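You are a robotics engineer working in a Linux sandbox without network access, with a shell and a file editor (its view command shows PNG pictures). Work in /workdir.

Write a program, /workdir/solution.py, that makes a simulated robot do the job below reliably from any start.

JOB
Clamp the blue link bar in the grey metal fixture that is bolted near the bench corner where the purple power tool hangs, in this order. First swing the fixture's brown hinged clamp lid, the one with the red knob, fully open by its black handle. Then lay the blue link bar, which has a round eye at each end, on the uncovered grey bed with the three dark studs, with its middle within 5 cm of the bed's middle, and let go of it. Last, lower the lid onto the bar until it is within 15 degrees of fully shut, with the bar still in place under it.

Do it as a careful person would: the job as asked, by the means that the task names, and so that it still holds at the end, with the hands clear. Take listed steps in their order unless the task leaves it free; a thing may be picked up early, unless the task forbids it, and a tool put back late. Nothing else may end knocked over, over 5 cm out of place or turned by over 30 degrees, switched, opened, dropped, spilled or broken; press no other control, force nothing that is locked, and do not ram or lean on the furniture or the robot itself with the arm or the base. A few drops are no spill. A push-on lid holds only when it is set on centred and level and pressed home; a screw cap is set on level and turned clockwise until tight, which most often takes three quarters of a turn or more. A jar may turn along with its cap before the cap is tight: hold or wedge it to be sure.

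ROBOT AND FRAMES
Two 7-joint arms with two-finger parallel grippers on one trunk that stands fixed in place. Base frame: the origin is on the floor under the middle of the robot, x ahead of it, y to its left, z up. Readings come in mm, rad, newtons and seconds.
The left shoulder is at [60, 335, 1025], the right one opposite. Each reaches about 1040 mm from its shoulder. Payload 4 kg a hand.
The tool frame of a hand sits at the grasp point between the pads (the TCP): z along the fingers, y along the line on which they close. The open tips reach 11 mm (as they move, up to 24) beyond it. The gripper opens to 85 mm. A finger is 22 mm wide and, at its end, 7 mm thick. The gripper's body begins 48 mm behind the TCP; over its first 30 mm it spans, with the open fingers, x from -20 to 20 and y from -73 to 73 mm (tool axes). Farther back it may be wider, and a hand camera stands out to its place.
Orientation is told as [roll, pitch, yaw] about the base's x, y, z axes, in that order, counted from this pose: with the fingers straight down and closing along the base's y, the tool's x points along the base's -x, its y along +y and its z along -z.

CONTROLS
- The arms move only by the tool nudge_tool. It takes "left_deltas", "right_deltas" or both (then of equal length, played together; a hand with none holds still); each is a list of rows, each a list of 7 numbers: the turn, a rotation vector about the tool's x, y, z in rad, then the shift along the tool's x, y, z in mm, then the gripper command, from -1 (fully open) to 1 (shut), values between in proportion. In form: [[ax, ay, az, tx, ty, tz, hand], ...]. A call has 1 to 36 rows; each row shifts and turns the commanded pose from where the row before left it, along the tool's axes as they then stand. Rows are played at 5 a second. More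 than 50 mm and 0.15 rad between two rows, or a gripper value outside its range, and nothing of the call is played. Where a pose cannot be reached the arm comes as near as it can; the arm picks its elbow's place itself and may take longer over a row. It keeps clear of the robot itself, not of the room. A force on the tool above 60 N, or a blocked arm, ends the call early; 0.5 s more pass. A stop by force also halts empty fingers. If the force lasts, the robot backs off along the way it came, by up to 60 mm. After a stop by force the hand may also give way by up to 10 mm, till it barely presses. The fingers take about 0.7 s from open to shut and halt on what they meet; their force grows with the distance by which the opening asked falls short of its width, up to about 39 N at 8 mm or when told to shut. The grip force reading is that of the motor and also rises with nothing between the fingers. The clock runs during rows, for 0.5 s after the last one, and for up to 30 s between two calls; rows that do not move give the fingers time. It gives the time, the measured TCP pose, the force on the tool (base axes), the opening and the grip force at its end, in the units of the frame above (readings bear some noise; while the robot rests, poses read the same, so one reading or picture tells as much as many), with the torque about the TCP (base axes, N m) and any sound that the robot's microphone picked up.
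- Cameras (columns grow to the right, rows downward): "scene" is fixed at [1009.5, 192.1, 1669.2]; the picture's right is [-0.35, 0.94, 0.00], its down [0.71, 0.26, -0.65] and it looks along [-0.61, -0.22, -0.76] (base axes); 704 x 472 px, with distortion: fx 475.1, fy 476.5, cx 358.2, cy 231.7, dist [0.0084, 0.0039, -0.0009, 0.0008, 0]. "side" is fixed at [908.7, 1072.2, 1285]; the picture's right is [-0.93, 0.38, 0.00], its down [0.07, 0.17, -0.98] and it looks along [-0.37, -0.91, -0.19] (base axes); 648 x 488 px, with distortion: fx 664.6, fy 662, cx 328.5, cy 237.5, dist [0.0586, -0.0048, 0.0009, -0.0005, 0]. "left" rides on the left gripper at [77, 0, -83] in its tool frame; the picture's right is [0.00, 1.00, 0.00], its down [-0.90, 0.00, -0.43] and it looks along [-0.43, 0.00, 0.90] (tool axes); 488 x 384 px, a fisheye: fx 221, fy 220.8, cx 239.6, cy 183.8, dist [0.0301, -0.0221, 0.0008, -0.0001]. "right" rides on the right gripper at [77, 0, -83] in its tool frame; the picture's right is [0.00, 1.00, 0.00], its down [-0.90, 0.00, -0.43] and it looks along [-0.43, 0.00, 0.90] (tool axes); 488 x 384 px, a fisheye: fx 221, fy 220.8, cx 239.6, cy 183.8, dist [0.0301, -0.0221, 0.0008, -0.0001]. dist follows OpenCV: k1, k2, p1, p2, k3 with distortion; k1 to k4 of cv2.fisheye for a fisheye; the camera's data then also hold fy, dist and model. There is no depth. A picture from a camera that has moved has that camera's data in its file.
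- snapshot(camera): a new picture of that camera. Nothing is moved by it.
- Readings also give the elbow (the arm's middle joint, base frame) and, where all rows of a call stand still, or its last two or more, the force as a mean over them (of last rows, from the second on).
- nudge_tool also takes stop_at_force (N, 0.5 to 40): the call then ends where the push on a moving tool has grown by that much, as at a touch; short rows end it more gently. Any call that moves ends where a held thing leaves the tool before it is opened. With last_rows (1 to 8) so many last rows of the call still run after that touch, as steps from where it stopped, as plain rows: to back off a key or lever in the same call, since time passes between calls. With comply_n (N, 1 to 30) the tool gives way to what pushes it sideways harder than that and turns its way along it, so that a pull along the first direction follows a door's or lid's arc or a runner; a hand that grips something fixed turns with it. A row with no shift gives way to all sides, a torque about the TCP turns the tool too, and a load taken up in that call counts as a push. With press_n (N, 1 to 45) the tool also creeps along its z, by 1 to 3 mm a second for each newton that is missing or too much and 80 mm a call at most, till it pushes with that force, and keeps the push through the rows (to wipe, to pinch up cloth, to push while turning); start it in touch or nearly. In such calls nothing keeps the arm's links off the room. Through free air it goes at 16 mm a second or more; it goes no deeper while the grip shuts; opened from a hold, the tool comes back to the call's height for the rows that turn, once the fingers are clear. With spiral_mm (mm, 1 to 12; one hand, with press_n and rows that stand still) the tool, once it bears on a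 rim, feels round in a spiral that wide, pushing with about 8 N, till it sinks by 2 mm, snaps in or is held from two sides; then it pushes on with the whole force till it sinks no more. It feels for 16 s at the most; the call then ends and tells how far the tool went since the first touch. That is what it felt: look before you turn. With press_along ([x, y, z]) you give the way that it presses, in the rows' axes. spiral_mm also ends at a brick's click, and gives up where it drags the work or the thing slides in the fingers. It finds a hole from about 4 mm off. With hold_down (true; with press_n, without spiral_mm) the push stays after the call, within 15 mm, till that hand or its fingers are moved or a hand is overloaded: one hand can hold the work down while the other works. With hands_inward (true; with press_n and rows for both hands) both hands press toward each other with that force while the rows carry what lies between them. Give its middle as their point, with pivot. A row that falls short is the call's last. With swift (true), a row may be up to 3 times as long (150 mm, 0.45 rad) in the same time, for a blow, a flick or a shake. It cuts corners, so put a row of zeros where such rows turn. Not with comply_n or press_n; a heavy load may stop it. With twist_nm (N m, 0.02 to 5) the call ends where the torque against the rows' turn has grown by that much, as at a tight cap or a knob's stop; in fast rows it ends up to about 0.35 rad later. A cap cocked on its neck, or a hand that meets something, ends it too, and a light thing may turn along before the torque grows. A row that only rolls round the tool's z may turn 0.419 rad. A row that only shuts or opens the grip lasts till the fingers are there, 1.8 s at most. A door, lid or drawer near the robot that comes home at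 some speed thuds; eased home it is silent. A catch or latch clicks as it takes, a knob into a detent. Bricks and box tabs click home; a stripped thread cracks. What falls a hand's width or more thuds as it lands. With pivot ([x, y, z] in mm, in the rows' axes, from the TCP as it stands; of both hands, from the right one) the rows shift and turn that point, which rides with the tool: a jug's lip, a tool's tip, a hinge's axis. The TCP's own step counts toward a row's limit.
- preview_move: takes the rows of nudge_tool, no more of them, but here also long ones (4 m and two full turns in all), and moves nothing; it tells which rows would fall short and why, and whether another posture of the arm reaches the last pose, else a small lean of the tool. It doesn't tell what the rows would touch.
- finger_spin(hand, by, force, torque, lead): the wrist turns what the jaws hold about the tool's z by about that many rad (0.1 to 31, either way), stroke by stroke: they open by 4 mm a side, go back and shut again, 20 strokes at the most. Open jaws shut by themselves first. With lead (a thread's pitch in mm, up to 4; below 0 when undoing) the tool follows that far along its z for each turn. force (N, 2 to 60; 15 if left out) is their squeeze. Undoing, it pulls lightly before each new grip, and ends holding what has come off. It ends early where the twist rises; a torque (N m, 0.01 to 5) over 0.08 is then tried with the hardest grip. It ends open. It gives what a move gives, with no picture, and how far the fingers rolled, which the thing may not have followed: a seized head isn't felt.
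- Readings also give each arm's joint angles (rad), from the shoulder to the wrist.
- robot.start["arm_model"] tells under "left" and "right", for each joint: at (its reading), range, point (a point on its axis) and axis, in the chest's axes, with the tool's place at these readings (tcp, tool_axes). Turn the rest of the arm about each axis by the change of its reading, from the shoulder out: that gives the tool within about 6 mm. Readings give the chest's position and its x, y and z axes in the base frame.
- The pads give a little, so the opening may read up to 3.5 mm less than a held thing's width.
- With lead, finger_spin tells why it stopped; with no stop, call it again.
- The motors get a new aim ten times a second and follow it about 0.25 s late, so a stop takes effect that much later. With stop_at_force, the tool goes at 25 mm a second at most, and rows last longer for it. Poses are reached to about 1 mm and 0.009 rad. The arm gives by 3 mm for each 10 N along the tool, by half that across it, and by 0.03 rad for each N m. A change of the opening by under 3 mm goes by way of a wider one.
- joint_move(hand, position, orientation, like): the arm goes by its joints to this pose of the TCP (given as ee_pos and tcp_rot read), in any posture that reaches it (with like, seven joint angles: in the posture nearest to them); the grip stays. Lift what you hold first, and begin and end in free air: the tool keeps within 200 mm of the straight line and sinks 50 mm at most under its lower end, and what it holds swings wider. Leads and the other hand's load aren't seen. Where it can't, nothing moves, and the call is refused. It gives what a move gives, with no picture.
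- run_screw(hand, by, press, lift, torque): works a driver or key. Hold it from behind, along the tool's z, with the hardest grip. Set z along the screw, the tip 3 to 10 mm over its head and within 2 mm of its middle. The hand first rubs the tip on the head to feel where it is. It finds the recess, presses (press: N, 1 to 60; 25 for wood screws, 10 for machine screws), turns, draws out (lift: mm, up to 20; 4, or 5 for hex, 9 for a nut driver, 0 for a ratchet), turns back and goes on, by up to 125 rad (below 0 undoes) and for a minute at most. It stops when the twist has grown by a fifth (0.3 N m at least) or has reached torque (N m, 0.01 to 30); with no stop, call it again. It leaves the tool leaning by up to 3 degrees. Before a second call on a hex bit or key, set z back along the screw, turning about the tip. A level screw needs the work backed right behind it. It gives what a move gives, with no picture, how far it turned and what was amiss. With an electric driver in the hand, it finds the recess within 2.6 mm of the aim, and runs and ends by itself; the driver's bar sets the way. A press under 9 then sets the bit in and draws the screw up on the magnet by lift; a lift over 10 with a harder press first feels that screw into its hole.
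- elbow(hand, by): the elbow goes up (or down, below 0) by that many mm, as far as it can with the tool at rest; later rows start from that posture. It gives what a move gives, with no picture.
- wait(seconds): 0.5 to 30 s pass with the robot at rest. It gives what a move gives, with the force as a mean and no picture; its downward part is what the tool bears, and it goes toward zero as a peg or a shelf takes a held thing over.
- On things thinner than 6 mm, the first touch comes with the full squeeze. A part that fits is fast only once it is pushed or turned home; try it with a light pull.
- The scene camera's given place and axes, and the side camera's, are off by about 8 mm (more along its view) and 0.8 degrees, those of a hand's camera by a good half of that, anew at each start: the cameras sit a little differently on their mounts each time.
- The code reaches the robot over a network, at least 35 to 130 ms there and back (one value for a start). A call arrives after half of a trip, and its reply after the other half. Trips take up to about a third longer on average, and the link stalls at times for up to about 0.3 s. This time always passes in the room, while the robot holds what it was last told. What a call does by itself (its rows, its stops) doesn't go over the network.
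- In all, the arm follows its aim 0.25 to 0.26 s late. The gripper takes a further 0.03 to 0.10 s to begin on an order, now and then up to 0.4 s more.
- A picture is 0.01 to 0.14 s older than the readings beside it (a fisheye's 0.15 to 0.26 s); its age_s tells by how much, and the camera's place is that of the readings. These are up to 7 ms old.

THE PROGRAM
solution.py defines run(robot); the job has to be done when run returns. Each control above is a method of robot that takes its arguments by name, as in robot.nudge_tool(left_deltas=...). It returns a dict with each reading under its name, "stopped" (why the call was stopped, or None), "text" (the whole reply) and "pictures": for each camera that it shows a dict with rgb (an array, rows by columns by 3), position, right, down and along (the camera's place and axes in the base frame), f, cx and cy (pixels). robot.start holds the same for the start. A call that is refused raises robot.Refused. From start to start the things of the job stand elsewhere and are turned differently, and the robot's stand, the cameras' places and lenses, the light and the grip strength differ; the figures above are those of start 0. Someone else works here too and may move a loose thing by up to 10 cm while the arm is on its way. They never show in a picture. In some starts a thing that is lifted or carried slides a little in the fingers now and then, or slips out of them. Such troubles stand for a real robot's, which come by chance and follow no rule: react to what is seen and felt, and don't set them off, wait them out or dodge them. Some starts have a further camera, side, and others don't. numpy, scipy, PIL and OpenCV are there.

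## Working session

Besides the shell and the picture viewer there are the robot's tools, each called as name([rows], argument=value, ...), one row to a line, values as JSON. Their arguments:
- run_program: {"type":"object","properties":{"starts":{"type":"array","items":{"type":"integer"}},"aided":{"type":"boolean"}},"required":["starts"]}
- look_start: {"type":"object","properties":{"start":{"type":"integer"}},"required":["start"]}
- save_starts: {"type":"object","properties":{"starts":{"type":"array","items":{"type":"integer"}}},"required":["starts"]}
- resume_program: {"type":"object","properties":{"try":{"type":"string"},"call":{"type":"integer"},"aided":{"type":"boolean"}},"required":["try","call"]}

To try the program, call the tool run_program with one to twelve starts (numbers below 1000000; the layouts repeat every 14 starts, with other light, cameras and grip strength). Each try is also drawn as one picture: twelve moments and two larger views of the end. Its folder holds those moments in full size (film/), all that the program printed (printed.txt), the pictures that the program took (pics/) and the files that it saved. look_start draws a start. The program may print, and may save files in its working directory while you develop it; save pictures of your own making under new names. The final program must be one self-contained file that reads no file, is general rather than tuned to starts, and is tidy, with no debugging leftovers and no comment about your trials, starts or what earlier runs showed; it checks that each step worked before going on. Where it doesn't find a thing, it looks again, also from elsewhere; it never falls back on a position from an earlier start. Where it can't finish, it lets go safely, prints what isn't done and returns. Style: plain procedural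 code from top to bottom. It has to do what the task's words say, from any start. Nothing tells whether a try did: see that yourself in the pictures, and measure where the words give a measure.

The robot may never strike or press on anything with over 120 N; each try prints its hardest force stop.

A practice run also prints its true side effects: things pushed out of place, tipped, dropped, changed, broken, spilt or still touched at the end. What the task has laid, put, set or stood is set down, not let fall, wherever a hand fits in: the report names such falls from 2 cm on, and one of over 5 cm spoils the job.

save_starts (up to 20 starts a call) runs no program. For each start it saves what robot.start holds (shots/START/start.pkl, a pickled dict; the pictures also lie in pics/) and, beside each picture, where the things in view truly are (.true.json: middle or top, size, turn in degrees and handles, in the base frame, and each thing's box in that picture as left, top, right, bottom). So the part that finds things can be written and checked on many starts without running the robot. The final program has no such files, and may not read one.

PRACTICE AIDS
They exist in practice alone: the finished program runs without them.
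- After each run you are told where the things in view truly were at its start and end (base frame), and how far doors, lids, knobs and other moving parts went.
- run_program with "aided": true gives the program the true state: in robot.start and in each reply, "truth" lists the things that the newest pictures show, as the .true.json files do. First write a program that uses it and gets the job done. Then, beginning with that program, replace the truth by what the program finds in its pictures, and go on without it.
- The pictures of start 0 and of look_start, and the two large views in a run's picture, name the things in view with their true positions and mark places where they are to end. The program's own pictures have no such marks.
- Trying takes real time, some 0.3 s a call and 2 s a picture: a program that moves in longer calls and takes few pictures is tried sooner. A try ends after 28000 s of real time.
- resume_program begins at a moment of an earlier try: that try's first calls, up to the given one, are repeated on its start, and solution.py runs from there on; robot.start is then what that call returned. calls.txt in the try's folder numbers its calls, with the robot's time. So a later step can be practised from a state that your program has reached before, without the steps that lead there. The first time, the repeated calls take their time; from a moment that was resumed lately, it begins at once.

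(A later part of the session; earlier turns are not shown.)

```bash
cd /workdir; python3 -c "
import json,pickle
for s in range(20):
    d=pickle.load(open(f'shots/{s}/start.pkl','rb'))
    print('----',s,list(d['pictures']),d['left_ee_pos'],d['right_ee_pos'],d['chest position'] if 'chest position' in d else '', d['pictures']['scene']['position'])
    t=json.load(open(f'shots/{s}/pics/000_scene.true.json'))
    for o in (t if isinstance(t,list) else t['things']): print('  ',{k:v for k,v in o.items() if k!='box'})
" | cut -c1-260 | head -150
```

```text
---- 0 ['scene', 'right', 'left', 'side'] [424.6, 176.4, 1156.5] [347.3, -144.9, 1177.0] [0.0, -0.0, 1024.7] [1009.5  192.1 1669.2]
   {'name': 'near fixture clamp', 'centre': [589.0, -75.0, 988.0], 'handles': [[545.0, -105.0, 1030.0]], 'moves': 'turns', 'axis': [-0.71, -0.71, 0.0], 'pivot': [506.0, -71.0, 942.0], 'now': -0.0, 'shut_open': [0.0, 95.0]}
   {'name': 'link arm', 'centre': [690.0, 135.0, 907.0], 'size': [119.0, 32.0, 14.0], 'yaw': 40.0, 'tilt': 0, 'foot_top_z': [900.0, 914.0]}
   {'name': 'near fixture', 'centre': [641.0, -86.0, 970.0], 'size': [252.0, 188.0, 140.0], 'yaw': -45.0, 'tilt': 0, 'foot_top_z': [900.0, 1040.0]}
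   {'name': 'purple nutrunner bit', 'centre': [316.0, -244.0, 889.0], 'moves': 'turns', 'axis': [0.0, 0.0, 1.0], 'pivot': [315.0, -245.0, 826.0], 'now': 0.0, 'shut_open': [0.0, 360.0]}
   {'name': 'blue link arm bush', 'centre': [724.0, 163.0, 920.0], 'moves': 'slides', 'axis': [0.0, 0.0, -1.0], 'now': 0.0, 'shut_open': [0.0, 10.0]}
   {'name': 'near fixture swing stop', 'centre': [747.0, -59.0, 1043.0], 'handles': [[742.0, -70.0, 1066.0]], 'moves': 'turns', 'axis': [-0.25, 0.25, 0.94], 'pivot': [746.0, -75.0, 1030.0], 'now': -90.0, 'shut_open': [-90.0, 0.0]}
---- 1 ['scene', 'right', 'left', 'side'] [336.3, 168.5, 1191.4] [363.9, -94.7, 1192.8] [-0.1, -0.0, 1024.8] [1227.8  -49.8 1606.6]
   {'name': 'near fixture clamp', 'centre': [589.0, -4.0, 988.0], 'handles': [[545.0, -34.0, 1030.0]], 'moves': 'turns', 'axis': [-0.71, -0.71, 0.0], 'pivot': [506.0, -1.0, 942.0], 'now': -0.0, 'shut_open': [0.0, 95.0]}
   {'name': 'link arm', 'centre': [853.0, 229.0, 907.0], 'size': [119.0, 32.0, 14.0], 'yaw': -151.0, 'tilt': 0, 'foot_top_z': [900.0, 914.0]}
   {'name': 'near fixture', 'centre': [641.0, -15.0, 970.0], 'size': [252.0, 188.0, 140.0], 'yaw': -45.0, 'tilt': 0, 'foot_top_z': [900.0, 1040.0]}
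   {'name': 'purple nutrunner bit', 'centre': [316.0, -174.0, 889.0], 'moves': 'turns', 'axis': [0.0, 0.0, 1.0], 'pivot': [316.0, -174.0, 826.0], 'now': 0.0, 'shut_open': [0.0, 360.0]}
   {'name': 'near fixture swing stop', 'centre': [747.0, 12.0, 1043.0], 'handles': [[742.0, 1.0, 1066.0]], 'moves': 'turns', 'axis': [-0.25, 0.25, 0.94], 'pivot': [746.0, -4.0, 1030.0], 'now': -90.0, 'shut_open': [-90.0, 0.0]}
---- 2 ['scene', 'right', 'left', 'side'] [351.0, 135.3, 1177.3] [359.6, -110.5, 1189.3] [-0.0, -0.0, 1024.8] [1032.4  338.2 1668.5]
   {'name': 'near fixture clamp', 'centre': [554.0, -40.0, 988.0], 'handles': [[510.0, -70.0, 1030.0]], 'moves': 'turns', 'axis': [-0.71, -0.71, 0.0], 'pivot': [470.0, -36.0, 942.0], 'now': -0.0, 'shut_open': [0.0, 95.0]}
   {'name': 'link arm', 'centre': [750.0, 198.0, 907.0], 'size': [119.0, 32.0, 14.0], 'yaw': 121.0, 'tilt': 0, 'foot_top_z': [900.0, 914.0]}
   {'name': 'near fixture', 'centre': [606.0, -50.0, 970.0], 'size': [252.0, 188.0, 140.0], 'yaw': -45.0, 'tilt': 0, 'foot_top_z': [900.0, 1040.0]}
   {'name': 'purple nutrunner bit', 'centre': [280.0, -209.0, 889.0], 'moves': 'turns', 'axis': [0.0, 0.0, 1.0], 'pivot': [280.0, -209.0, 826.0], 'now': 0.0, 'shut_open': [0.0, 360.0]}
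   {'name': 'near fixture swing stop', 'centre': [712.0, -24.0, 1043.0], 'handles': [[706.0, -34.0, 1066.0]], 'moves': 'turns', 'axis': [-0.25, 0.25, 0.94], 'pivot': [711.0, -39.0, 1030.0], 'now': -90.0, 'shut_open': [-90.0, 0.0]}
   {'name': 'sensor lead', 'centre': [694.0, -128.0, 931.0], 'corners': [[777.0, -7.0, 904.0], [767.0, 27.0, 907.0], [583.0, -180.0, 1013.0], [621.0, -199.0, 960.0]], 'top_z': 1018.0}
---- 3 ['scene', 'right', 'left', 'side'] [397.8, 230.5, 1156.7] [352.9, -130.3, 1208.7] [0.1, 0.0, 1024.8] [1022.2  394.7 1798.4]
   {'name': 'near fixture clamp', 'centre': [483.0, -40.0, 988.0], 'handles': [[439.0, -70.0, 1030.0]], 'moves': 'turns', 'axis': [-0.71, -0.71, 0.0], 'pivot': [400.0, -36.0, 942.0], 'now': -0.0, 'shut_open': [0.0, 95.0]}
   {'name': 'link arm', 'centre': [818.0, 307.0, 907.0], 'size': [119.0, 32.0, 14.0], 'yaw': 72.0, 'tilt': 0, 'foot_top_z': [900.0, 914.0]}
   {'name': 'near fixture', 'centre': [535.0, -50.0, 970.0], 'size': [252.0, 188.0, 140.0], 'yaw': -45.0, 'tilt': 0, 'foot_top_z': [900.0, 1040.0]}
   {'name': 'near fixture swing stop', 'centre': [641.0, -24.0, 1043.0], 'handles': [[635.0, -34.0, 1066.0]], 'moves': 'turns', 'axis': [-0.25, 0.25, 0.94], 'pivot': [640.0, -39.0, 1030.0], 'now': -90.0, 'shut_open': [-90.0, 0.0]}
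   {'name': 'purple nutrunner bit', 'centre': [210.0, -209.0, 889.0], 'moves': 'turns', 'axis': [0.0, 0.0, 1.0], 'pivot': [209.0, -209.0, 826.0], 'now': 0.0, 'shut_open': [0.0, 360.0]}
   {'name': 'sensor lead', 'centre': [623.0, -128.0, 931.0], 'corners': [[706.0, -7.0, 904.0], [696.0, 27.0, 907.0], [512.0, -180.0, 1013.0], [550.0, -199.0, 960.0]], 'top_z': 1018.0}
   {'name': 'red tag', 'centre': [706.0, 362.0, 879.0], 'size': [94.0, 160.0, 47.0], 'yaw': -45.0, 'tilt': 0, 'foot_top_z': [856.0, 903.0]}
---- 4 ['scene', 'right', 'left', 'side'] [340.1, 160.7, 1218.8] [362.8, -99.5, 1206.1] [-0.0, 0.3, 1024.7] [ 814.1  385.4 1693.5]
   {'name': 'near fixture clamp', 'centre': [518.0, -4.0, 988.0], 'handles': [[474.0, -35.0, 1030.0]], 'moves': 'turns', 'axis': [-0.71, -0.71, 0.0], 'pivot': [435.0, -1.0, 942.0], 'now': -0.0, 'shut_open': [0.0, 95.0]}
   {'name': 'link arm', 'centre': [609.0, 167.0, 907.0], 'size': [119.0, 32.0, 14.0], 'yaw': 23.0, 'tilt': 0, 'foot_top_z': [900.0, 914.0]}
   {'name': 'near fixture', 'centre': [571.0, -15.0, 970.0], 'size': [252.0, 188.0, 140.0], 'yaw': -45.0, 'tilt': 0, 'foot_top_z': [900.0, 1040.0]}
   {'name': 'purple nutrunner bit', 'centre': [245.0, -174.0, 889.0], 'moves': 'turns', 'axis': [0.0, 0.0, 1.0], 'pivot': [245.0, -174.0, 826.0], 'now': 0.0, 'shut_open': [0.0, 360.0]}
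   {'name': 'near fixture swing stop', 'centre': [676.0, 12.0, 1043.0], 'handles': [[671.0, 1.0, 1066.0]], 'moves': 'turns', 'axis': [-0.25, 0.25, 0.94], 'pivot': [676.0, -4.0, 1030.0], 'now': -90.0, 'shut_open': [-90.0, 0.0]}
   {'name': 'sensor lead', 'centre': [659.0, -92.0, 931.0], 'corners': [[741.0, 28.0, 904.0], [732.0, 62.0, 907.0], [547.0, -144.0, 1013.0], [586.0, -163.0, 960.0]], 'top_z': 1018.0}
   {'name': 'blue link arm bush', 'centre': [649.0, 184.0, 920.0], 'moves': 'slides', 'axis': [0.0, 0.0, -1.0], 'now': 0.0, 'shut_open': [0.0, 10.0]}
   {'name': 'angle nutrunner', 'centre': [400.0, -330.0, 826.0], 'size': [468.0, 45.0, 45.0], 'yaw': -45.0, 'tilt': 0, 'foot_top_z': [803.0, 848.0]}
---- 5 ['scene', 'right', 'left', 'side'] [341.9, 157.4, 1224.4] [410.0, -207.8, 1156.8] [-0.1, 0.1, 1024.8] [1078.5  288.1 1563.3]
   {'name': 'near fixture clamp', 'centre': [589.0, -75.0, 988.0], 'handles': [[545.0, -105.0, 1030.0]], 'moves': 'turns', 'axis': [-0.71, -0.71, 0.0], 'pivot': [506.0, -71.0, 942.0], 'now': -0.0, 'shut_open': [0.0, 95.0]}
   {'name': 'link arm', 'centre': [731.0, 81.0, 907.0], 'size': [119.0, 32.0, 14.0], 'yaw': 137.0, 'tilt': 0, 'foot_top_z': [900.0, 914.0]}
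   {'name': 'near fixture', 'centre': [641.0, -85.0, 970.0], 'size': [252.0, 188.0, 140.0], 'yaw': -45.0, 'tilt': 0, 'foot_top_z': [900.0, 1040.0]}
   {'name': 'purple nutrunner bit', 'centre': [316.0, -244.0, 889.0], 'moves': 'turns', 'axis': [0.0, 0.0, 1.0], 'pivot': [316.0, -244.0, 826.0], 'now': 0.0, 'shut_open': [0.0, 360.0]}
   {'name': 'near fixture swing stop', 'centre': [747.0, -59.0, 1043.0], 'handles': [[742.0, -69.0, 1066.0]], 'moves': 'turns', 'axis': [-0.25, 0.25, 0.94], 'pivot': [746.0, -74.0, 1030.0], 'now': -90.0, 'shut_open': [-90.0, 0.0]}
   {'name': 'angle nutrunner', 'centre': [471.0, -400.0, 826.0], 'size': [468.0, 45.0, 45.0], 'yaw': -45.0, 'tilt': 0, 'foot_top_z': [803.0, 848.0]}
   {'name': 'sensor lead', 'centre': [729.0, -163.0, 931.0], 'corners': [[812.0, -42.0, 904.0], [802.0, -9.0, 907.0], [618.0, -215.0, 1013.0], [657.0, -234.0, 960.0]], 'top_z': 1018.0}
   {'name': 'purple nutrunner trigger', 'centre': [558.0, -487.0, 857.0], 'handles': [[545.0, -473.0, 861.0]], 'moves': 'turns', 'axis': [-0.71, -0.71, 0.0], 'pivot': [586.0, -514.0, 852.0], 'now': -0.0, 'shut_open': [0.0, 8.0]}
---- 6 ['scene', 'right', 'left', 'side'] [353.6, 128.6, 1156.6] [397.2, -231.2, 1183.6] [-0.0, -0.0, 1024.9] [ 963.1  137.3 1711.5]
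   {'name': 'near fixture clamp', 'centre': [589.0, -75.0, 988.0], 'handles': [[545.0, -105.0, 1030.0]], 'moves': 'turns', 'axis': [-0.71, -0.71, 0.0], 'pivot': [506.0, -71.0, 942.0], 'now': -0.0, 'shut_open': [0.0, 95.0]}
   {'name': 'link arm', 'centre': [688.0, 130.0, 907.0], 'size': [119.0, 32.0, 14.0], 'yaw': -17.0, 'tilt': 0, 'foot_top_z': [900.0, 914.0]}
   {'name': 'near fixture', 'centre': [641.0, -86.0, 970.0], 'size': [252.0, 188.0, 140.0], 'yaw': -45.0, 'tilt': 0, 'foot_top_z': [900.0, 1040.0]}
   {'name': 'purple nutrunner bit', 'centre': [316.0, -244.0, 889.0], 'moves': 'turns', 'axis': [0.0, 0.0, 1.0], 'pivot': [315.0, -245.0, 826.0], 'now': 0.0, 'shut_open': [0.0, 360.0]}
   {'name': 'angle nutrunner', 'centre': [471.0, -400.0, 826.0], 'size': [468.0, 45.0, 45.0], 'yaw': -45.0, 'tilt': 0, 'foot_top_z': [803.0, 848.0]}
   {'name': 'near fixture swing stop', 'centre': [747.0, -59.0, 1043.0], 'handles': [[742.0, -70.0, 1066.0]], 'moves': 'turns', 'axis': [-0.25, 0.25, 0.94], 'pivot': [746.0, -75.0, 1030.0], 'now': -90.0, 'shut_open': [-90.0, 0.0]}
   {'name': 'sensor lead', 'centre': [729.0, -163.0, 931.0], 'corners': [[812.0, -43.0, 904.0], [802.0, -9.0, 907.0], [618.0, -215.0, 1013.0], [657.0, -234.0, 960.0]], 'top_z': 1018.0}
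   {'name': 'blue link arm bush', 'centre': [729.0, 118.0, 920.0], 'moves': 'slides', 'axis': [0.0, 0.0, -1.0], 'now': 0.0, 'shut_open': [0.0, 10.0]}
   {'name': 'purple nutrunner trigger', 'centre': [558.0, -487.0, 857.0], 'handles': [[545.0, -474.0, 861.0]], 'moves': 'turns', 'axis': [-0.71, -0.71, 0.0], 'pivot': [586.0, -515.0, 852.0], 'now': -0.0, 'shut_open': [0.0, 8.0]}
---- 7 ['scene', 'right', 'left', 'side'] [351.0, 135.4, 1187.4] [359.3, -111.3, 1156.6] [0.1, -0.2, 1024.8] [ 872.1  758.1 1665.4]
   {'name': 'near fixture clamp', 'centre': [589.0, -75.0, 988.0], 'handles': [[545.0, -105.0, 1030.0]], 'moves': 'turns', 'axis': [-0.71, -0.71, 0.0], 'pivot': [506.0, -71.0, 942.0], 'now': -0.0, 'shut_open': [0.0, 95.0]}
   {'name': 'link arm', 'centre': [924.0, 280.0, 907.0], 'size': [119.0, 32.0, 14.0], 'yaw': -56.0, 'tilt': 0, 'foot_top_z': [900.0, 914.0]}
   {'name': 'near fixture', 'centre': [641.0, -85.0, 970.0], 'size': [252.0, 188.0, 140.0], 'yaw': -45.0, 'tilt': 0, 'foot_top_z': [900.0, 1040.0]}
   {'name': 'purple nutrunner bit', 'centre': [316.0, -244.0, 889.0], 'moves': 'turns', 'axis': [0.0, 0.0, 1.0], 'pivot': [316.0, -244.0, 826.0], 'now': 0.0, 'shut_open': [0.0, 360.0]}
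   {'name': 'near fixture swing stop', 'centre': [747.0, -59.0, 1043.0], 'handles': [[742.0, -69.0, 1066.0]], 'moves': 'turns', 'axis': [-0.25, 0.25, 0.94], 'pivot': [746.0, -74.0, 1030.0], 'now': -90.0, 'shut_open': [-90.0, 0.0]}
   {'name': 'sensor lead', 'centre': [729.0, -163.0, 931.0], 'corners': [[812.0, -42.0, 904.0], [802.0, -9.0, 907.0], [618.0, -215.0, 1013.0], [657.0, -234.0, 960.0]], 'top_z': 1018.0}
---- 8 ['scene', 'right', 'left', 'side'] [398.9, 228.8, 1179.8] [361.0, -105.2, 1191.1] [0.0, 0.1, 1024.8] [ 994.5  429.  1584. ]
   {'name': 'near fixture clamp', 'centre': [554.0, -40.0, 988.0], 'handles': [[510.0, -70.0, 1030.0]], 'moves': 'turns', 'axis': [-0.71, -0.71, 0.0], 'pivot': [470.0, -36.0, 942.0], 'now': -0.0, 'shut_open': [0.0, 95.0]}
   {'name': 'link arm', 'centre': [707.0, 180.0, 907.0], 'size': [119.0, 32.0, 14.0], 'yaw': 140.0, 'tilt': 0, 'foot_top_z': [900.0, 914.0]}
   {'name': 'near fixture', 'centre': [606.0, -50.0, 970.0], 'size': [252.0, 188.0, 140.0], 'yaw': -45.0, 'tilt': 0, 'foot_top_z': [900.0, 1040.0]}
   {'name': 'purple nutrunner bit', 'centre': [280.0, -209.0, 889.0], 'moves': 'turns', 'axis': [0.0, 0.0, 1.0], 'pivot': [280.0, -209.0, 826.0], 'now': 0.0, 'shut_open': [0.0, 360.0]}
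   {'name': 'blue link arm bush', 'centre': [674.0, 207.0, 920.0], 'moves': 'slides', 'axis': [0.0, 0.0, -1.0], 'now': 0.0, 'shut_open': [0.0, 10.0]}
   {'name': 'near fixture swing stop', 'centre': [712.0, -24.0, 1043.0], 'handles': [[706.0, -34.0, 1066.0]], 'moves': 'turns', 'axis': [-0.25, 0.25, 0.94], 'pivot': [711.0, -39.0, 1030.0], 'now': -90.0, 'shut_open': [-90.0, 0.0]}
   {'name': 'sensor lead', 'centre': [694.0, -128.0, 931.0], 'corners': [[777.0, -7.0, 904.0], [767.0, 27.0, 907.0], [583.0, -180.0, 1013.0], [621.0, -199.0, 960.0]], 'top_z': 1018.0}
---- 9 ['scene', 'right', 'left', 'side'] [343.5, 153.0, 1181.0] [341.8, -157.0, 1222.4] [-0.2, -0.0, 1024.8] [1046.9  234.4 1766.8]
   {'name': 'near fixture clamp', 'centre': [554.0, -39.0, 988.0], 'handles': [[510.0, -70.0, 1030.0]], 'moves': 'turns', 'axis': [-0.71, -0.71, 0.0], 'pivot': [470.0, -36.0, 942.0], 'now': -0.0, 'shut_open': [0.0, 95.0]}
   {'name': 'link arm', 'centre': [811.0, 209.0, 907.0], 'size': [119.0, 32.0, 14.0], 'yaw': 31.0, 'tilt': 0, 'foot_top_z': [900.0, 914.0]}
   {'name': 'near fixture', 'centre': [606.0, -50.0, 970.0], 'size': [252.0, 188.0, 140.0], 'yaw': -45.0, 'tilt': 0, 'foot_top_z': [900.0, 1040.0]}
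   {'name': 'purple nutrunner bit', 'centre': [280.0, -209.0, 889.0], 'moves': 'turns', 'axis': [0.0, 0.0, 1.0], 'pivot': [280.0, -209.0, 826.0], 'now': 0.0, 'shut_open': [0.0, 360.0]}
   {'name': 'near fixture swing stop', 'centre': [712.0, -23.0, 1043.0], 'handles': [[706.0, -34.0, 1066.0]], 'moves': 'turns', 'axis': [-0.25, 0.25, 0.94], 'pivot': [711.0, -39.0, 1030.0], 'now': -90.0, 'shut_open': [-90.0, 0.0]}
---- 10 ['scene', 'right', 'left', 'side'] [336.5, 168.0, 1217.0] [424.7, -175.8, 1156.5] [-0.1, 0.1, 1025.0] [1239.6   -7.1 2059.4]
   {'name': 'near fixture clamp', 'centre': [589.0, -4.0, 988.0], 'handles': [[545.0, -35.0, 1030.0]], 'moves': 'turns', 'axis': [-0.71, -0.71, 0.0], 'pivot': [506.0, -1.0, 942.0], 'now': -0.0, 'shut_open': [0.0, 95.0]}
   {'name': 'link arm', 'centre': [814.0, 235.0, 907.0], 'size': [119.0, 32.0, 14.0], 'yaw': 63.0, 'tilt': 0, 'foot_top_z': [900.0, 914.0]}
   {'name': 'near fixture', 'centre': [641.0, -15.0, 970.0], 'size': [252.0, 188.0, 140.0], 'yaw': -45.0, 'tilt': 0, 'foot_top_z': [900.0, 1040.0]}
   {'name': 'purple nutrunner bit', 'centre': [316.0, -174.0, 889.0], 'moves': 'turns', 'axis': [0.0, 0.0, 1.0], 'pivot': [315.0, -174.0, 826.0], 'now': 0.0, 'shut_open': [0.0, 360.0]}
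   {'name': 'angle nutrunner', 'centre': [471.0, -330.0, 826.0], 'size': [468.0, 45.0, 45.0], 'yaw': -45.0, 'tilt': 0, 'foot_top_z': [803.0, 848.0]}
   {'name': 'sensor lead', 'centre': [729.0, -92.0, 931.0], 'corners': [[812.0, 28.0, 904.0], [802.0, 62.0, 907.0], [618.0, -144.0, 1013.0], [657.0, -163.0, 960.0]], 'top_z': 1018.0}
   {'name': 'near fixture swing stop', 'centre': [747.0, 12.0, 1043.0], 'handles': [[742.0, 1.0, 1066.0]], 'moves': 'turns', 'axis': [-0.25, 0.25, 0.94], 'pivot': [746.0, -4.0, 1030.0], 'now': -90.0, 'shut_open': [-90.0, 0.0]}
   {'name': 'purple nutrunner trigger', 'centre': [558.0, -417.0, 857.0], 'handles': [[545.0, -403.0, 861.0]], 'moves': 'turns', 'axis': [-0.71, -0.71, 0.0], 'pivot': [586.0, -444.0, 852.0], 'now': -0.0, 'shut_open': [0.0, 8.0]}
---- 11 ['scene', 'right', 'left', 'side'] [343.3, 154.1, 1205.3] [354.5, -125.5, 1156.6] [-0.0, -0.1, 1024.8] [1002.2 -105.7 1592.1]
   {'name': 'near fixture clamp', 'centre': [554.0, -39.0, 988.0], 'handles': [[510.0, -70.0, 1030.0]], 'moves': 'turns', 'axis': [-0.71, -0.71, 0.0], 'pivot': [470.0, -36.0, 942.0], 'now': -0.0, 'shut_open': [0.0, 95.0]}
   {'name': 'link arm', 'centre': [618.0, 133.0, 907.0], 'size': [119.0, 32.0, 14.0], 'yaw': -137.0, 'tilt': 0, 'foot_top_z': [900.0, 914.0]}
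   {'name': 'near fixture', 'centre': [606.0, -50.0, 970.0], 'size': [252.0, 188.0, 140.0], 'yaw': -45.0, 'tilt': 0, 'foot_top_z': [900.0, 1040.0]}
   {'name': 'purple nutrunner bit', 'centre': [280.0, -209.0, 889.0], 'moves': 'turns', 'axis': [0.0, 0.0, 1.0], 'pivot': [280.0, -209.0, 826.0], 'now': 0.0, 'shut_open': [0.0, 360.0]}
   {'name': 'blue link arm bush', 'centre': [586.0, 103.0, 920.0], 'moves': 'slides', 'axis': [0.0, 0.0, -1.0], 'now': 0.0, 'shut_open': [0.0, 10.0]}
   {'name': 'near fixture swing stop', 'centre': [712.0, -23.0, 1043.0], 'handles': [[706.0, -34.0, 1066.0]], 'moves': 'turns', 'axis': [-0.25, 0.25, 0.94], 'pivot': [711.0, -39.0, 1030.0], 'now': -90.0, 'shut_open': [-90.0, 0.0]}
   {'name': 'sensor lead', 'centre': [694.0, -128.0, 931.0], 'corners': [[777.0, -7.0, 904.0], [767.0, 27.0, 907.0], [583.0, -180.0, 1013.0], [621.0, -198.0, 960.0]], 'top_z': 1018.0}
   {'name': 'angle nutrunner', 'centre': [436.0, -365.0, 826.0], 'size': [468.0, 45.0, 45.0], 'yaw': -45.0, 'tilt': 0, 'foot_top_z': [803.0, 848.0]}
---- 12 ['scene', 'right', 'left', 'side'] [350.3, 137.2, 1156.5] [418.8, -189.6, 1156.6] [0.2, -0.1, 1024.7] [1208.5  -95.  1653.3]
   {'name': 'near fixture clamp', 'centre': [554.0, -39.0, 988.0], 'handles': [[510.0, -70.0, 1030.0]], 'moves': 'turns', 'axis': [-0.71, -0.71, 0.0], 'pivot': [470.0, -36.0, 942.0], 'now': -0.0, 'shut_open': [0.0, 95.0]}
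   {'name': 'link arm', 'centre': [883.0, 236.0, 907.0], 'size': [119.0, 32.0, 14.0], 'yaw': -132.0, 'tilt': 0, 'foot_top_z': [900.0, 914.0]}
   {'name': 'near fixture', 'centre': [606.0, -50.0, 970.0], 'size': [252.0, 188.0, 140.0], 'yaw': -45.0, 'tilt': 0, 'foot_top_z': [900.0, 1040.0]}
   {'name': 'purple nutrunner bit', 'centre': [280.0, -209.0, 889.0], 'moves': 'turns', 'axis': [0.0, 0.0, 1.0], 'pivot': [280.0, -209.0, 826.0], 'now': 0.0, 'shut_open': [0.0, 360.0]}
   {'name': 'near fixture swing stop', 'centre': [712.0, -23.0, 1043.0], 'handles': [[706.0, -34.0, 1066.0]], 'moves': 'turns', 'axis': [-0.25, 0.25, 0.94], 'pivot': [711.0, -39.0, 1030.0], 'now': -90.0, 'shut_open': [-90.0, 0.0]}
   {'name': 'sensor lead', 'centre': [694.0, -128.0, 931.0], 'corners': [[777.0, -7.0, 904.0], [767.0, 27.0, 907.0], [583.0, -180.0, 1013.0], [621.0, -198.0, 960.0]], 'top_z': 1018.0}
   {'name': 'angle nutrunner', 'centre': [436.0, -365.0, 826.0], 'size': [468.0, 45.0, 45.0], 'yaw': -45.0, 'tilt': 0, 'foot_top_z': [803.0, 848.0]}
   {'name': 'purple nutrunner trigger', 'centre': [523.0, -452.0, 857.0], 'handles': [[509.0, -438.0, 861.0]], 'moves': 'turns', 'axis': [-0.71, -0.71, 0.0], 'pivot': [550.0, -479.0, 852.0], 'now': -0.0, 'shut_open': [0.0, 8.0]}
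---- 13 ['scene', 'right', 'left', 'side'] [415.0, 198.0, 1156.6] [419.8, -187.0, 1156.7] [0.1, -0.1, 1025.0] [1139.    86.6 1649.6]
   {'name': 'near fixture clamp', 'centre': [589.0, -75.0, 988.0], 'handles': [[545.0, -105.0, 1030.0]], 'moves': 'turns', 'axis': [-0.71, -0.71, 0.0], 'pivot': [506.0, -71.0, 942.0], 'now': -0.0, 'shut_open': [0.0, 95.0]}
   {'name': 'link arm', 'centre': [781.0, 146.0, 907.0], 'size': [119.0, 32.0, 14.0], 'yaw': -71.0, 'tilt': 0, 'foot_top_z': [900.0, 914.0]}
   {'name': 'near fixture', 'centre': [641.0, -85.0, 970.0], 'size': [252.0, 188.0, 140.0], 'yaw': -45.0, 'tilt': 0, 'foot_top_z': [900.0, 1040.0]}
   {'name': 'purple nutrunner bit', 'centre': [316.0, -244.0, 889.0], 'moves': 'turns', 'axis': [0.0, 0.0, 1.0], 'pivot': [316.0, -244.0, 826.0], 'now': 0.0, 'shut_open': [0.0, 360.0]}
   {'name': 'near fixture swing stop', 'centre': [747.0, -59.0, 1043.0], 'handles': [[742.0, -69.0, 1066.0]], 'moves': 'turns', 'axis': [-0.25, 0.25, 0.94], 'pivot': [746.0, -74.0, 1030.0], 'now': -90.0, 'shut_open': [-90.0, 0.0]}
   {'name': 'sensor lead', 'centre': [729.0, -163.0, 931.0], 'corners': [[812.0, -42.0, 904.0], [802.0, -9.0, 907.0], [618.0, -215.0, 1013.0], [657.0, -234.0, 960.0]], 'top_z': 1018.0}
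   {'name': 'angle nutrunner', 'centre': [471.0, -400.0, 826.0], 'size': [468.0, 45.0, 45.0], 'yaw': -45.0, 'tilt': 0, 'foot_top_z': [803.0, 848.0]}
   {'name': 'purple nutrunner trigger', 'centre': [558.0, -487.0, 857.0], 'handles': [[545.0, -473.0, 861.0]], 'moves': 'turns', 'axis': [-0.71, -0.71, 0.0], 'pivot': [586.0, -514.0, 852.0], 'now': -0.0, 'shut_open': [0.0, 8.0]}
---- 14 ['scene', 'right', 'left', 'side'] [343.2, 153.6, 1202.0] [413.0, -202.1, 1156.7] [0.0, 0.0, 1024.7] [1106.9 -181.6 1523.3]
   {'name': 'near fixture clamp', 'centre': [589.0, -75.0, 988.0], 'handles': [[545.0, -105.0, 1030.0]], 'moves': 'turns', 'axis': [-0.71, -0.71, 0.0], 'pivot': [506.0, -71.0, 942.0], 'now': -0.0, 'shut_open': [0.0, 95.0]}
   {'name': 'link arm', 'centre': [690.0, 135.0, 907.0], 'size': [119.0, 32.0, 14.0], 'yaw': 40.0, 'tilt': 0, 'foot_top_z': [900.0, 914.0]}
   {'name': 'near fixture', 'centre': [641.0, -85.0, 970.0], 'size': [252.0, 188.0, 140.0], 'yaw': -45.0, 'tilt': 0, 'foot_top_z': [900.0, 1040.0]}
   {'name': 'purple nutrunner bit', 'centre': [316.0, -244.0, 889.0], 'moves': 'turns', 'axis': [0.0, 0.0, 1.0], 'pivot': [316.0, -244.0, 826.0], 'now': 0.0, 'shut_open': [0.0, 360.0]}
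   {'name': 'near fixture swing stop', 'centre': [747.0, -59.0, 1043.0], 'handles': [[742.0, -69.0, 1066.0]], 'moves': 'turns', 'axis': [-0.25, 0.25, 0.94], 'pivot': [746.0, -74.0, 1030.0], 'now': -90.0, 'shut_open': [-90.0, 0.0]}
   {'name': 'sensor lead', 'centre': [729.0, -163.0, 931.0], 'corners': [[812.0, -42.0, 904.0], [802.0, -9.0, 907.0], [618.0, -215.0, 1013.0], [657.0, -234.0, 960.0]], 'top_z': 1018.0}
   {'name': 'angle nutrunner', 'centre': [471.0, -400.0, 826.0], 'size': [468.0, 45.0, 45.0], 'yaw': -45.0, 'tilt': 0, 'foot_top_z': [803.0, 848.0]}
   {'name': 'purple nutrunner trigger', 'centre': [558.0, -487.0, 857.0], 'handles': [[545.0, -473.0, 861.0]], 'moves': 'turns', 'axis': [-0.71, -0.71, 0.0], 'pivot': [586.0, -514.0, 852.0], 'now': -0.0, 'shut_open': [0.0, 8.0]}
---- 15 ['scene', 'right', 'left', 'side'] [333.5, 173.8, 1194.8] [360.6, -106.0, 1156.6] [0.1, -0.2, 1024.8] [1094.1  353.3 1741. ]
   {'name': 'near fixture clamp', 'centre': [589.0, -4.0, 988.0], 'handles': [[545.0, -34.0, 1030.0]], 'moves': 'turns', 'axis': [-0.71, -0.71, 0.0], 'pivot': [506.0, -1.0, 942.0], 'now': -0.0, 'shut_open': [0.0, 95.0]}
   {'name': 'link arm', 'centre': [853.0, 229.0, 907.0], 'size': [119.0, 32.0, 14.0], 'yaw': -151.0, 'tilt': 0, 'foot_top_z': [900.0, 914.0]}
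   {'name': 'near fixture', 'centre': [641.0, -15.0, 970.0], 'size': [252.0, 188.0, 140.0], 'yaw': -45.0, 'tilt': 0, 'foot_top_z': [900.0, 1040.0]}
   {'name': 'purple nutrunner bit', 'centre': [316.0, -174.0, 889.0], 'moves': 'turns', 'axis': [0.0, 0.0, 1.0], 'pivot': [316.0, -174.0, 826.0], 'now': 0.0, 'shut_open': [0.0, 360.0]}
   {'name': 'angle nutrunner', 'centre': [471.0, -329.0, 826.0], 'size': [468.0, 45.0, 45.0], 'yaw': -45.0, 'tilt': 0, 'foot_top_z': [803.0, 848.0]}
   {'name': 'near fixture swing stop', 'centre': [747.0, 12.0, 1043.0], 'handles': [[742.0, 1.0, 1066.0]], 'moves': 'turns', 'axis': [-0.25, 0.25, 0.94], 'pivot': [746.0, -4.0, 1030.0], 'now': -90.0, 'shut_open': [-90.0, 0.0]}
   {'name': 'sensor lead', 'centre': [729.0, -92.0, 931.0], 'corners': [[812.0, 28.0, 904.0], [802.0, 62.0, 907.0], [618.0, -144.0, 1013.0], [657.0, -163.0, 960.0]], 'top_z': 1018.0}
---- 16 ['scene', 'right', 'left', 'side'] [354.7, 124.9, 1156.8] [362.4, -101.0, 1156.4] [-0.1, 0.1, 1024.8] [ 881.3  398.2 1754.9]
   {'name': 'near fixture clamp', 'centre': [554.0, -40.0, 988.0], 'handles': [[510.0, -70.0, 1030.0]], 'moves': 'turns', 'axis': [-0.71, -0.71, 0.0], 'pivot': [470.0, -36.0, 942.0], 'now': -0.0, 'shut_open': [0.0, 95.0]}
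   {'name': 'link arm', 'centre': [750.0, 198.0, 907.0], 'size': [119.0, 32.0, 14.0], 'yaw': 121.0, 'tilt': 0, 'foot_top_z': [900.0, 914.0]}
   {'name': 'near fixture', 'centre': [606.0, -50.0, 970.0], 'size': [252.0, 188.0, 140.0], 'yaw': -45.0, 'tilt': 0, 'foot_top_z': [900.0, 1040.0]}
   {'name': 'purple nutrunner bit', 'centre': [280.0, -209.0, 889.0], 'moves': 'turns', 'axis': [0.0, 0.0, 1.0], 'pivot': [280.0, -209.0, 826.0], 'now': 0.0, 'shut_open': [0.0, 360.0]}
   {'name': 'near fixture swing stop', 'centre': [712.0, -24.0, 1043.0], 'handles': [[706.0, -34.0, 1066.0]], 'moves': 'turns', 'axis': [-0.25, 0.25, 0.94], 'pivot': [711.0, -39.0, 1030.0], 'now': -90.0, 'shut_open': [-90.0, 0.0]}
   {'name': 'sensor lead', 'centre': [694.0, -128.0, 931.0], 'corners': [[777.0, -7.0, 904.0], [767.0, 27.0, 907.0], [583.0, -180.0, 1013.0], [621.0, -199.0, 960.0]], 'top_z': 1018.0}
   {'name': 'angle nutrunner', 'centre': [436.0, -365.0, 826.0], 'size': [468.0, 45.0, 45.0], 'yaw': -45.0, 'tilt': 0, 'foot_top_z': [803.0, 848.0]}
---- 17 ['scene', 'right', 'left', 'side'] [322.9, 193.1, 1227.9] [354.7, -125.4, 1156.6] [0.0, -0.1, 1024.8] [1203.2  451.8 1583.3]
   {'name': 'near fixture clamp', 'centre': [483.0, -39.0, 988.0], 'handles': [[439.0, -70.0, 1030.0]], 'moves': 'turns', 'axis': [-0.71, -0.71, 0.0], 'pivot': [400.0, -36.0, 942.0], 'now': -0.0, 'shut_open': [0.0, 95.0]}
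   {'name': 'link arm', 'centre': [818.0, 307.0, 907.0], 'size': [119.0, 32.0, 14.0], 'yaw': 72.0, 'tilt': 0, 'foot_top_z': [900.0, 914.0]}
   {'name': 'near fixture', 'centre': [535.0, -50.0, 970.0], 'size': [252.0, 188.0, 140.0], 'yaw': -45.0, 'tilt': 0, 'foot_top_z': [900.0, 1040.0]}
   {'name': 'purple nutrunner bit', 'centre': [210.0, -209.0, 889.0], 'moves': 'turns', 'axis': [0.0, 0.0, 1.0], 'pivot': [209.0, -209.0, 826.0], 'now': 0.0, 'shut_open': [0.0, 360.0]}
   {'name': 'near fixture swing stop', 'centre': [641.0, -23.0, 1043.0], 'handles': [[635.0, -34.0, 1066.0]], 'moves': 'turns', 'axis': [-0.25, 0.25, 0.94], 'pivot': [640.0, -39.0, 1030.0], 'now': -90.0, 'shut_open': [-90.0, 0.0]}
   {'name': 'bench lower button', 'centre': [301.0, -221.0, 843.0], 'handles': [[300.0, -221.0, 843.0]], 'moves': 'slides', 'axis': [0.69, 0.69, 0.21], 'now': -0.0, 'shut_open': [0.0, 2.0]}
   {'name': 'sensor lead', 'centre': [623.0, -128.0, 931.0], 'corners': [[706.0, -7.0, 904.0], [696.0, 27.0, 907.0], [512.0, -180.0, 1013.0], [551.0, -198.0, 960.0]], 'top_z': 1018.0}
   {'name': 'angle nutrunner', 'centre': [365.0, -365.0, 826.0], 'size': [468.0, 45.0, 45.0], 'yaw': -45.0, 'tilt': 0, 'foot_top_z': [803.0, 848.0]}
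   {'name': 'purple nutrunner direction switch', 'centre': [402.0, -365.0, 826.0], 'handles': [[403.0, -363.0, 826.0]], 'moves': 'turns', 'axis': [0.71, -0.71, 0.0], 'pivot': [383.0, -383.0, 826.0], 'now': -0.0, 'shut_open': [0.0, 46.0]}
   {'name': 'black sensor bracket', 'centre': [772.0, -171.0, 1003.0], 'size': [140.0, 105.0, 43.0], 'yaw': -45.0, 'tilt': 0, 'foot_top_z': [981.0, 1024.0]}
---- 18 ['scene', 'right', 'left', 'side'] [320.5, 196.7, 1209.2] [359.3, -111.1, 1184.6] [0.1, -0.1, 1025.0] [1083.4  157.9 1495.2]
```

```bash
cd /workdir; mkdir -p w; cat > w/crops.py <<'E'
import json,pickle,cv2,numpy as np,sys
cam=sys.argv[1]; ss=[int(a) for a in sys.argv[2].split(',')]
ims=[]
for s in ss:
    d=pickle.load(open(f'shots/{s}/start.pkl','rb'))
    t=json.load(open(f'shots/{s}/pics/000_{cam}.true.json'))
    b=[o['box'] for o in t['things'] if o['name'] in('near fixture','near fixture clamp')]
    b=np.array(b); l,tp=b[:,0].min(),b[:,1].min(); r,bt=b[:,2].max(),b[:,3].max()
    c=((l+r)/2,(tp+bt)/2); h=max(r-l,bt-tp)/2*1.05
    im=d['pictures'][cam]['rgb']
    N=640;k=N/(2*h)
    M=np.array([[k,0,N/2-k*c[0]],[0,k,N/2-k*c[1]]])
    ims.append(cv2.warpAffine(im,M,(N,N),flags=cv2.INTER_CUBIC))
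out=np.vstack([np.hstack(ims[i:i+2]) for i in range(0,len(ims),2)])
cv2.imwrite('w/o.png',out[:,:,::-1])
E
python3 w/crops.py scene 0,7,11,14; cp w/o.png w/o1.png; python3 w/crops.py side 0,1,2,3
```

```text
(no output)
```

View /workdir/w/o1.png

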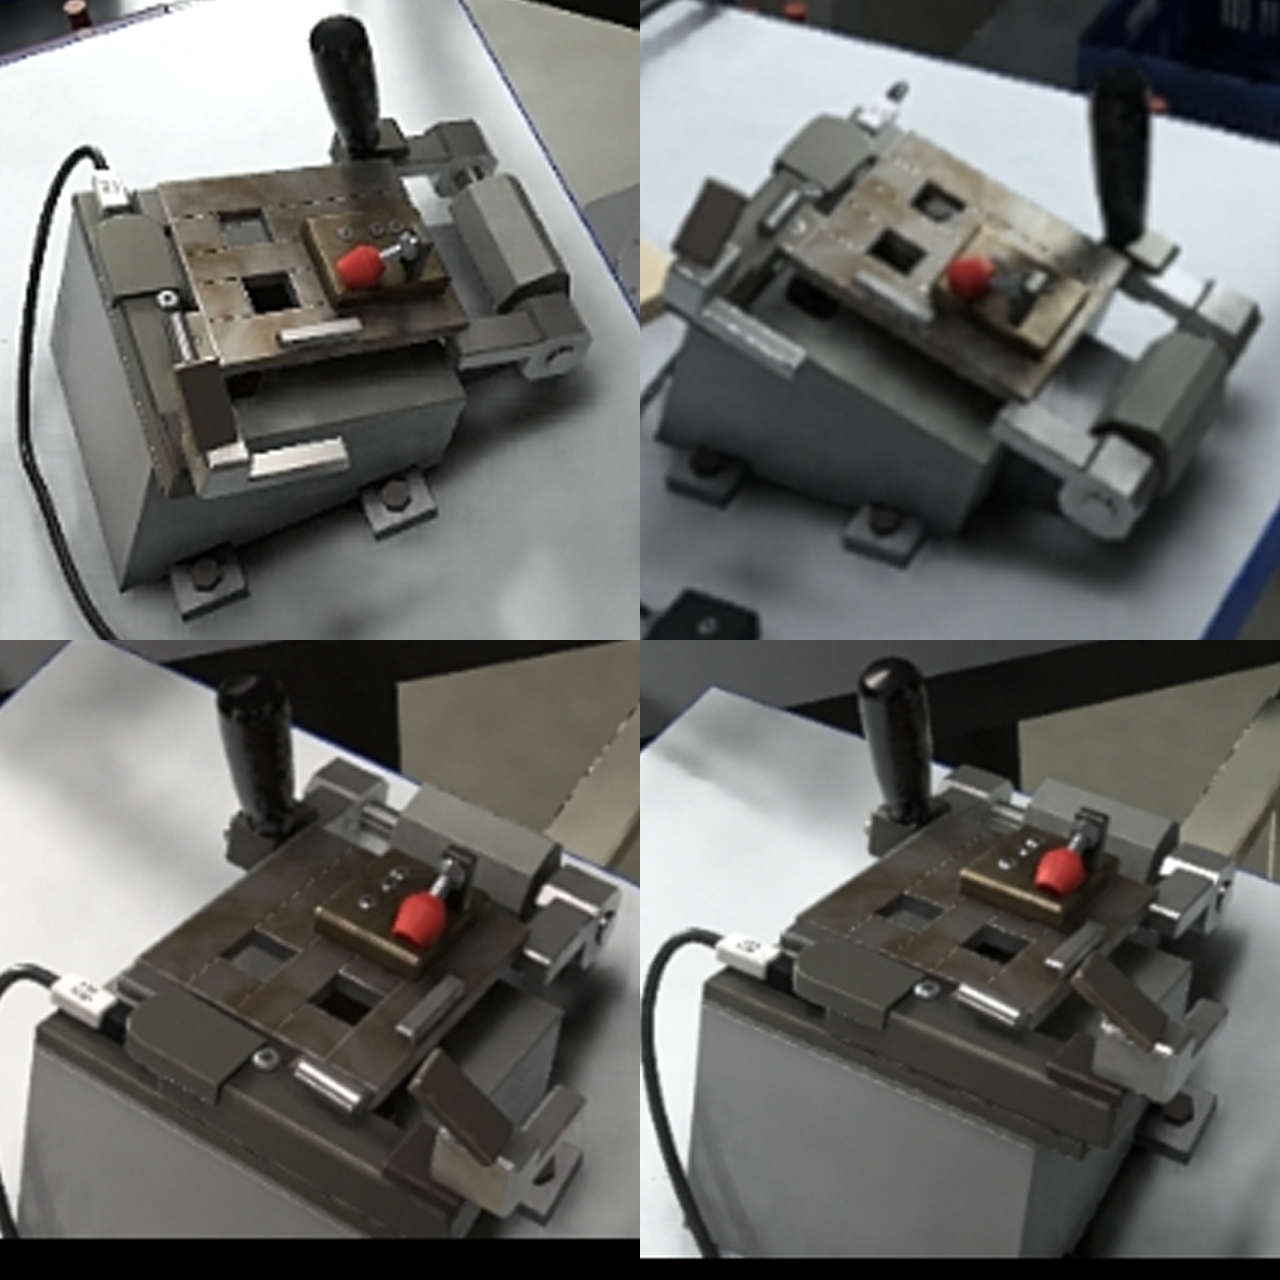

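View /workdir/w/o.png

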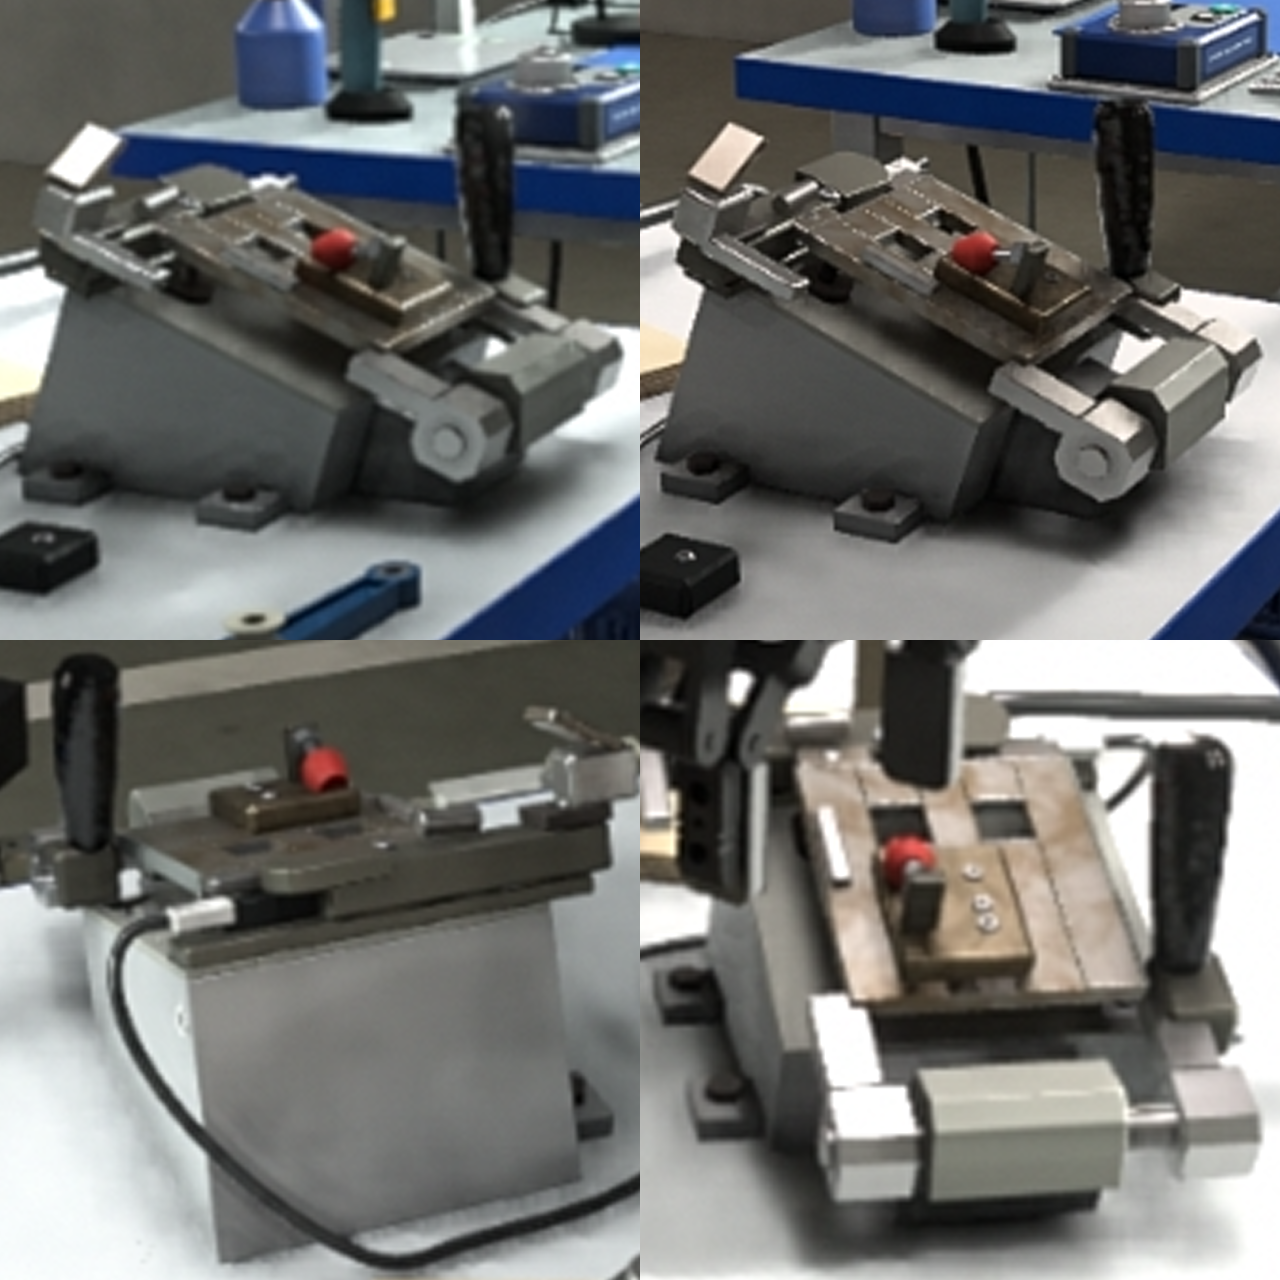

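```bash
cd /workdir; python3 - <<'E'
import pickle,cv2,numpy as np
ims=[]
for s in [1,3,7,10,12,13]:
    d=pickle.load(open(f'shots/{s}/start.pkl','rb'))
    im=d['pictures']['scene']['rgb']
    c=np.zeros((500,740,3),np.uint8); h,w=im.shape[:2]; c[:min(h,500),:min(w,740)]=im[:500,:740]
    ims.append(c)
cv2.imwrite('w/o.png',np.vstack([np.hstack(ims[i:i+2]) for i in range(0,6,2)])[:,:,::-1])
for s in range(20):
    d=pickle.load(open(f'shots/{s}/start.pkl','rb'))
    print(s,[(c,p['rgb'].shape[:2],round(p['f']),p['model']) for c,p in d['pictures'].items()])
E
```

```text
0 [('scene', (472, 704), 475, 'radial'), ('right', (384, 488), 221, 'fisheye'), ('left', (384, 488), 221, 'fisheye'), ('side', (488, 648), 665, 'radial')]
1 [('scene', (472, 704), 505, 'radial'), ('right', (384, 488), 221, 'fisheye'), ('left', (384, 488), 221, 'fisheye'), ('side', (488, 648), 665, 'radial')]
2 [('scene', (472, 704), 456, 'radial'), ('right', (384, 488), 221, 'fisheye'), ('left', (384, 488), 221, 'fisheye'), ('side', (488, 648), 665, 'radial')]
3 [('scene', (472, 704), 396, 'radial'), ('right', (384, 488), 221, 'fisheye'), ('left', (384, 488), 221, 'fisheye'), ('side', (488, 648), 665, 'radial')]
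4 [('scene', (472, 704), 496, 'radial'), ('right', (384, 488), 221, 'fisheye'), ('left', (384, 488), 221, 'fisheye'), ('side', (488, 648), 665, 'radial')]
5 [('scene', (472, 704), 505, 'radial'), ('right', (384, 488), 221, 'fisheye'), ('left', (384, 488), 221, 'fisheye'), ('side', (488, 648), 665, 'radial')]
6 [('scene', (472, 704), 471, 'radial'), ('right', (384, 488), 221, 'fisheye'), ('left', (384, 488), 221, 'fisheye'), ('side', (488, 648), 610, 'radial')]
7 [('scene', (472, 704), 554, 'radial'), ('right', (384, 488), 221, 'fisheye'), ('left', (384, 488), 221, 'fisheye'), ('side', (488, 648), 559, 'radial')]
8 [('scene', (472, 704), 492, 'radial'), ('right', (384, 488), 221, 'fisheye'), ('left', (384, 488), 221, 'fisheye'), ('side', (488, 648), 665, 'radial')]
9 [('scene', (472, 704), 418, 'radial'), ('right', (384, 488), 221, 'fisheye'), ('left', (384, 488), 221, 'fisheye'), ('side', (488, 648), 612, 'radial')]
10 [('scene', (472, 704), 639, 'radial'), ('right', (384, 488), 221, 'fisheye'), ('left', (384, 488), 221, 'fisheye'), ('side', (488, 648), 665, 'radial')]
11 [('scene', (472, 704), 573, 'radial'), ('right', (384, 488), 221, 'fisheye'), ('left', (384, 488), 221, 'fisheye'), ('side', (488, 648), 575, 'radial')]
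12 [('scene', (472, 704), 503, 'radial'), ('right', (384, 488), 221, 'fisheye'), ('left', (384, 488), 221, 'fisheye'), ('side', (488, 648), 502, 'radial')]
13 [('scene', (472, 704), 456, 'radial'), ('right', (384, 488), 221, 'fisheye'), ('left', (384, 488), 221, 'fisheye'), ('side', (488, 648), 665, 'radial')]
14 [('scene', (472, 704), 586, 'radial'), ('right', (384, 488), 221, 'fisheye'), ('left', (384, 488), 221, 'fisheye'), ('side', (488, 648), 591, 'radial')]
15 [('scene', (472, 704), 425, 'radial'), ('right', (384, 488), 221, 'fisheye'), ('left', (384, 488), 221, 'fisheye'), ('side', (488, 648), 665, 'radial')]
16 [('scene', (472, 704), 475, 'radial'), ('right', (384, 488), 221, 'fisheye'), ('left', (384, 488), 221, 'fisheye'), ('side', (488, 648), 653, 'radial')]
17 [('scene', (472, 704), 434, 'radial'), ('right', (384, 488), 221, 'fisheye'), ('left', (384, 488), 221, 'fisheye'), ('side', (488, 648), 665, 'radial')]
18 [('scene', (472, 704), 513, 'radial'), ('right', (384, 488), 221, 'fisheye'), ('left', (384, 488), 221, 'fisheye'), ('side', (488, 648), 665, 'radial')]
19 [('scene', (472, 704), 539, 'radial'), ('right', (384, 488), 221, 'fisheye'), ('left', (384, 488), 221, 'fisheye'), ('side', (488, 648), 614, 'radial')]
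```

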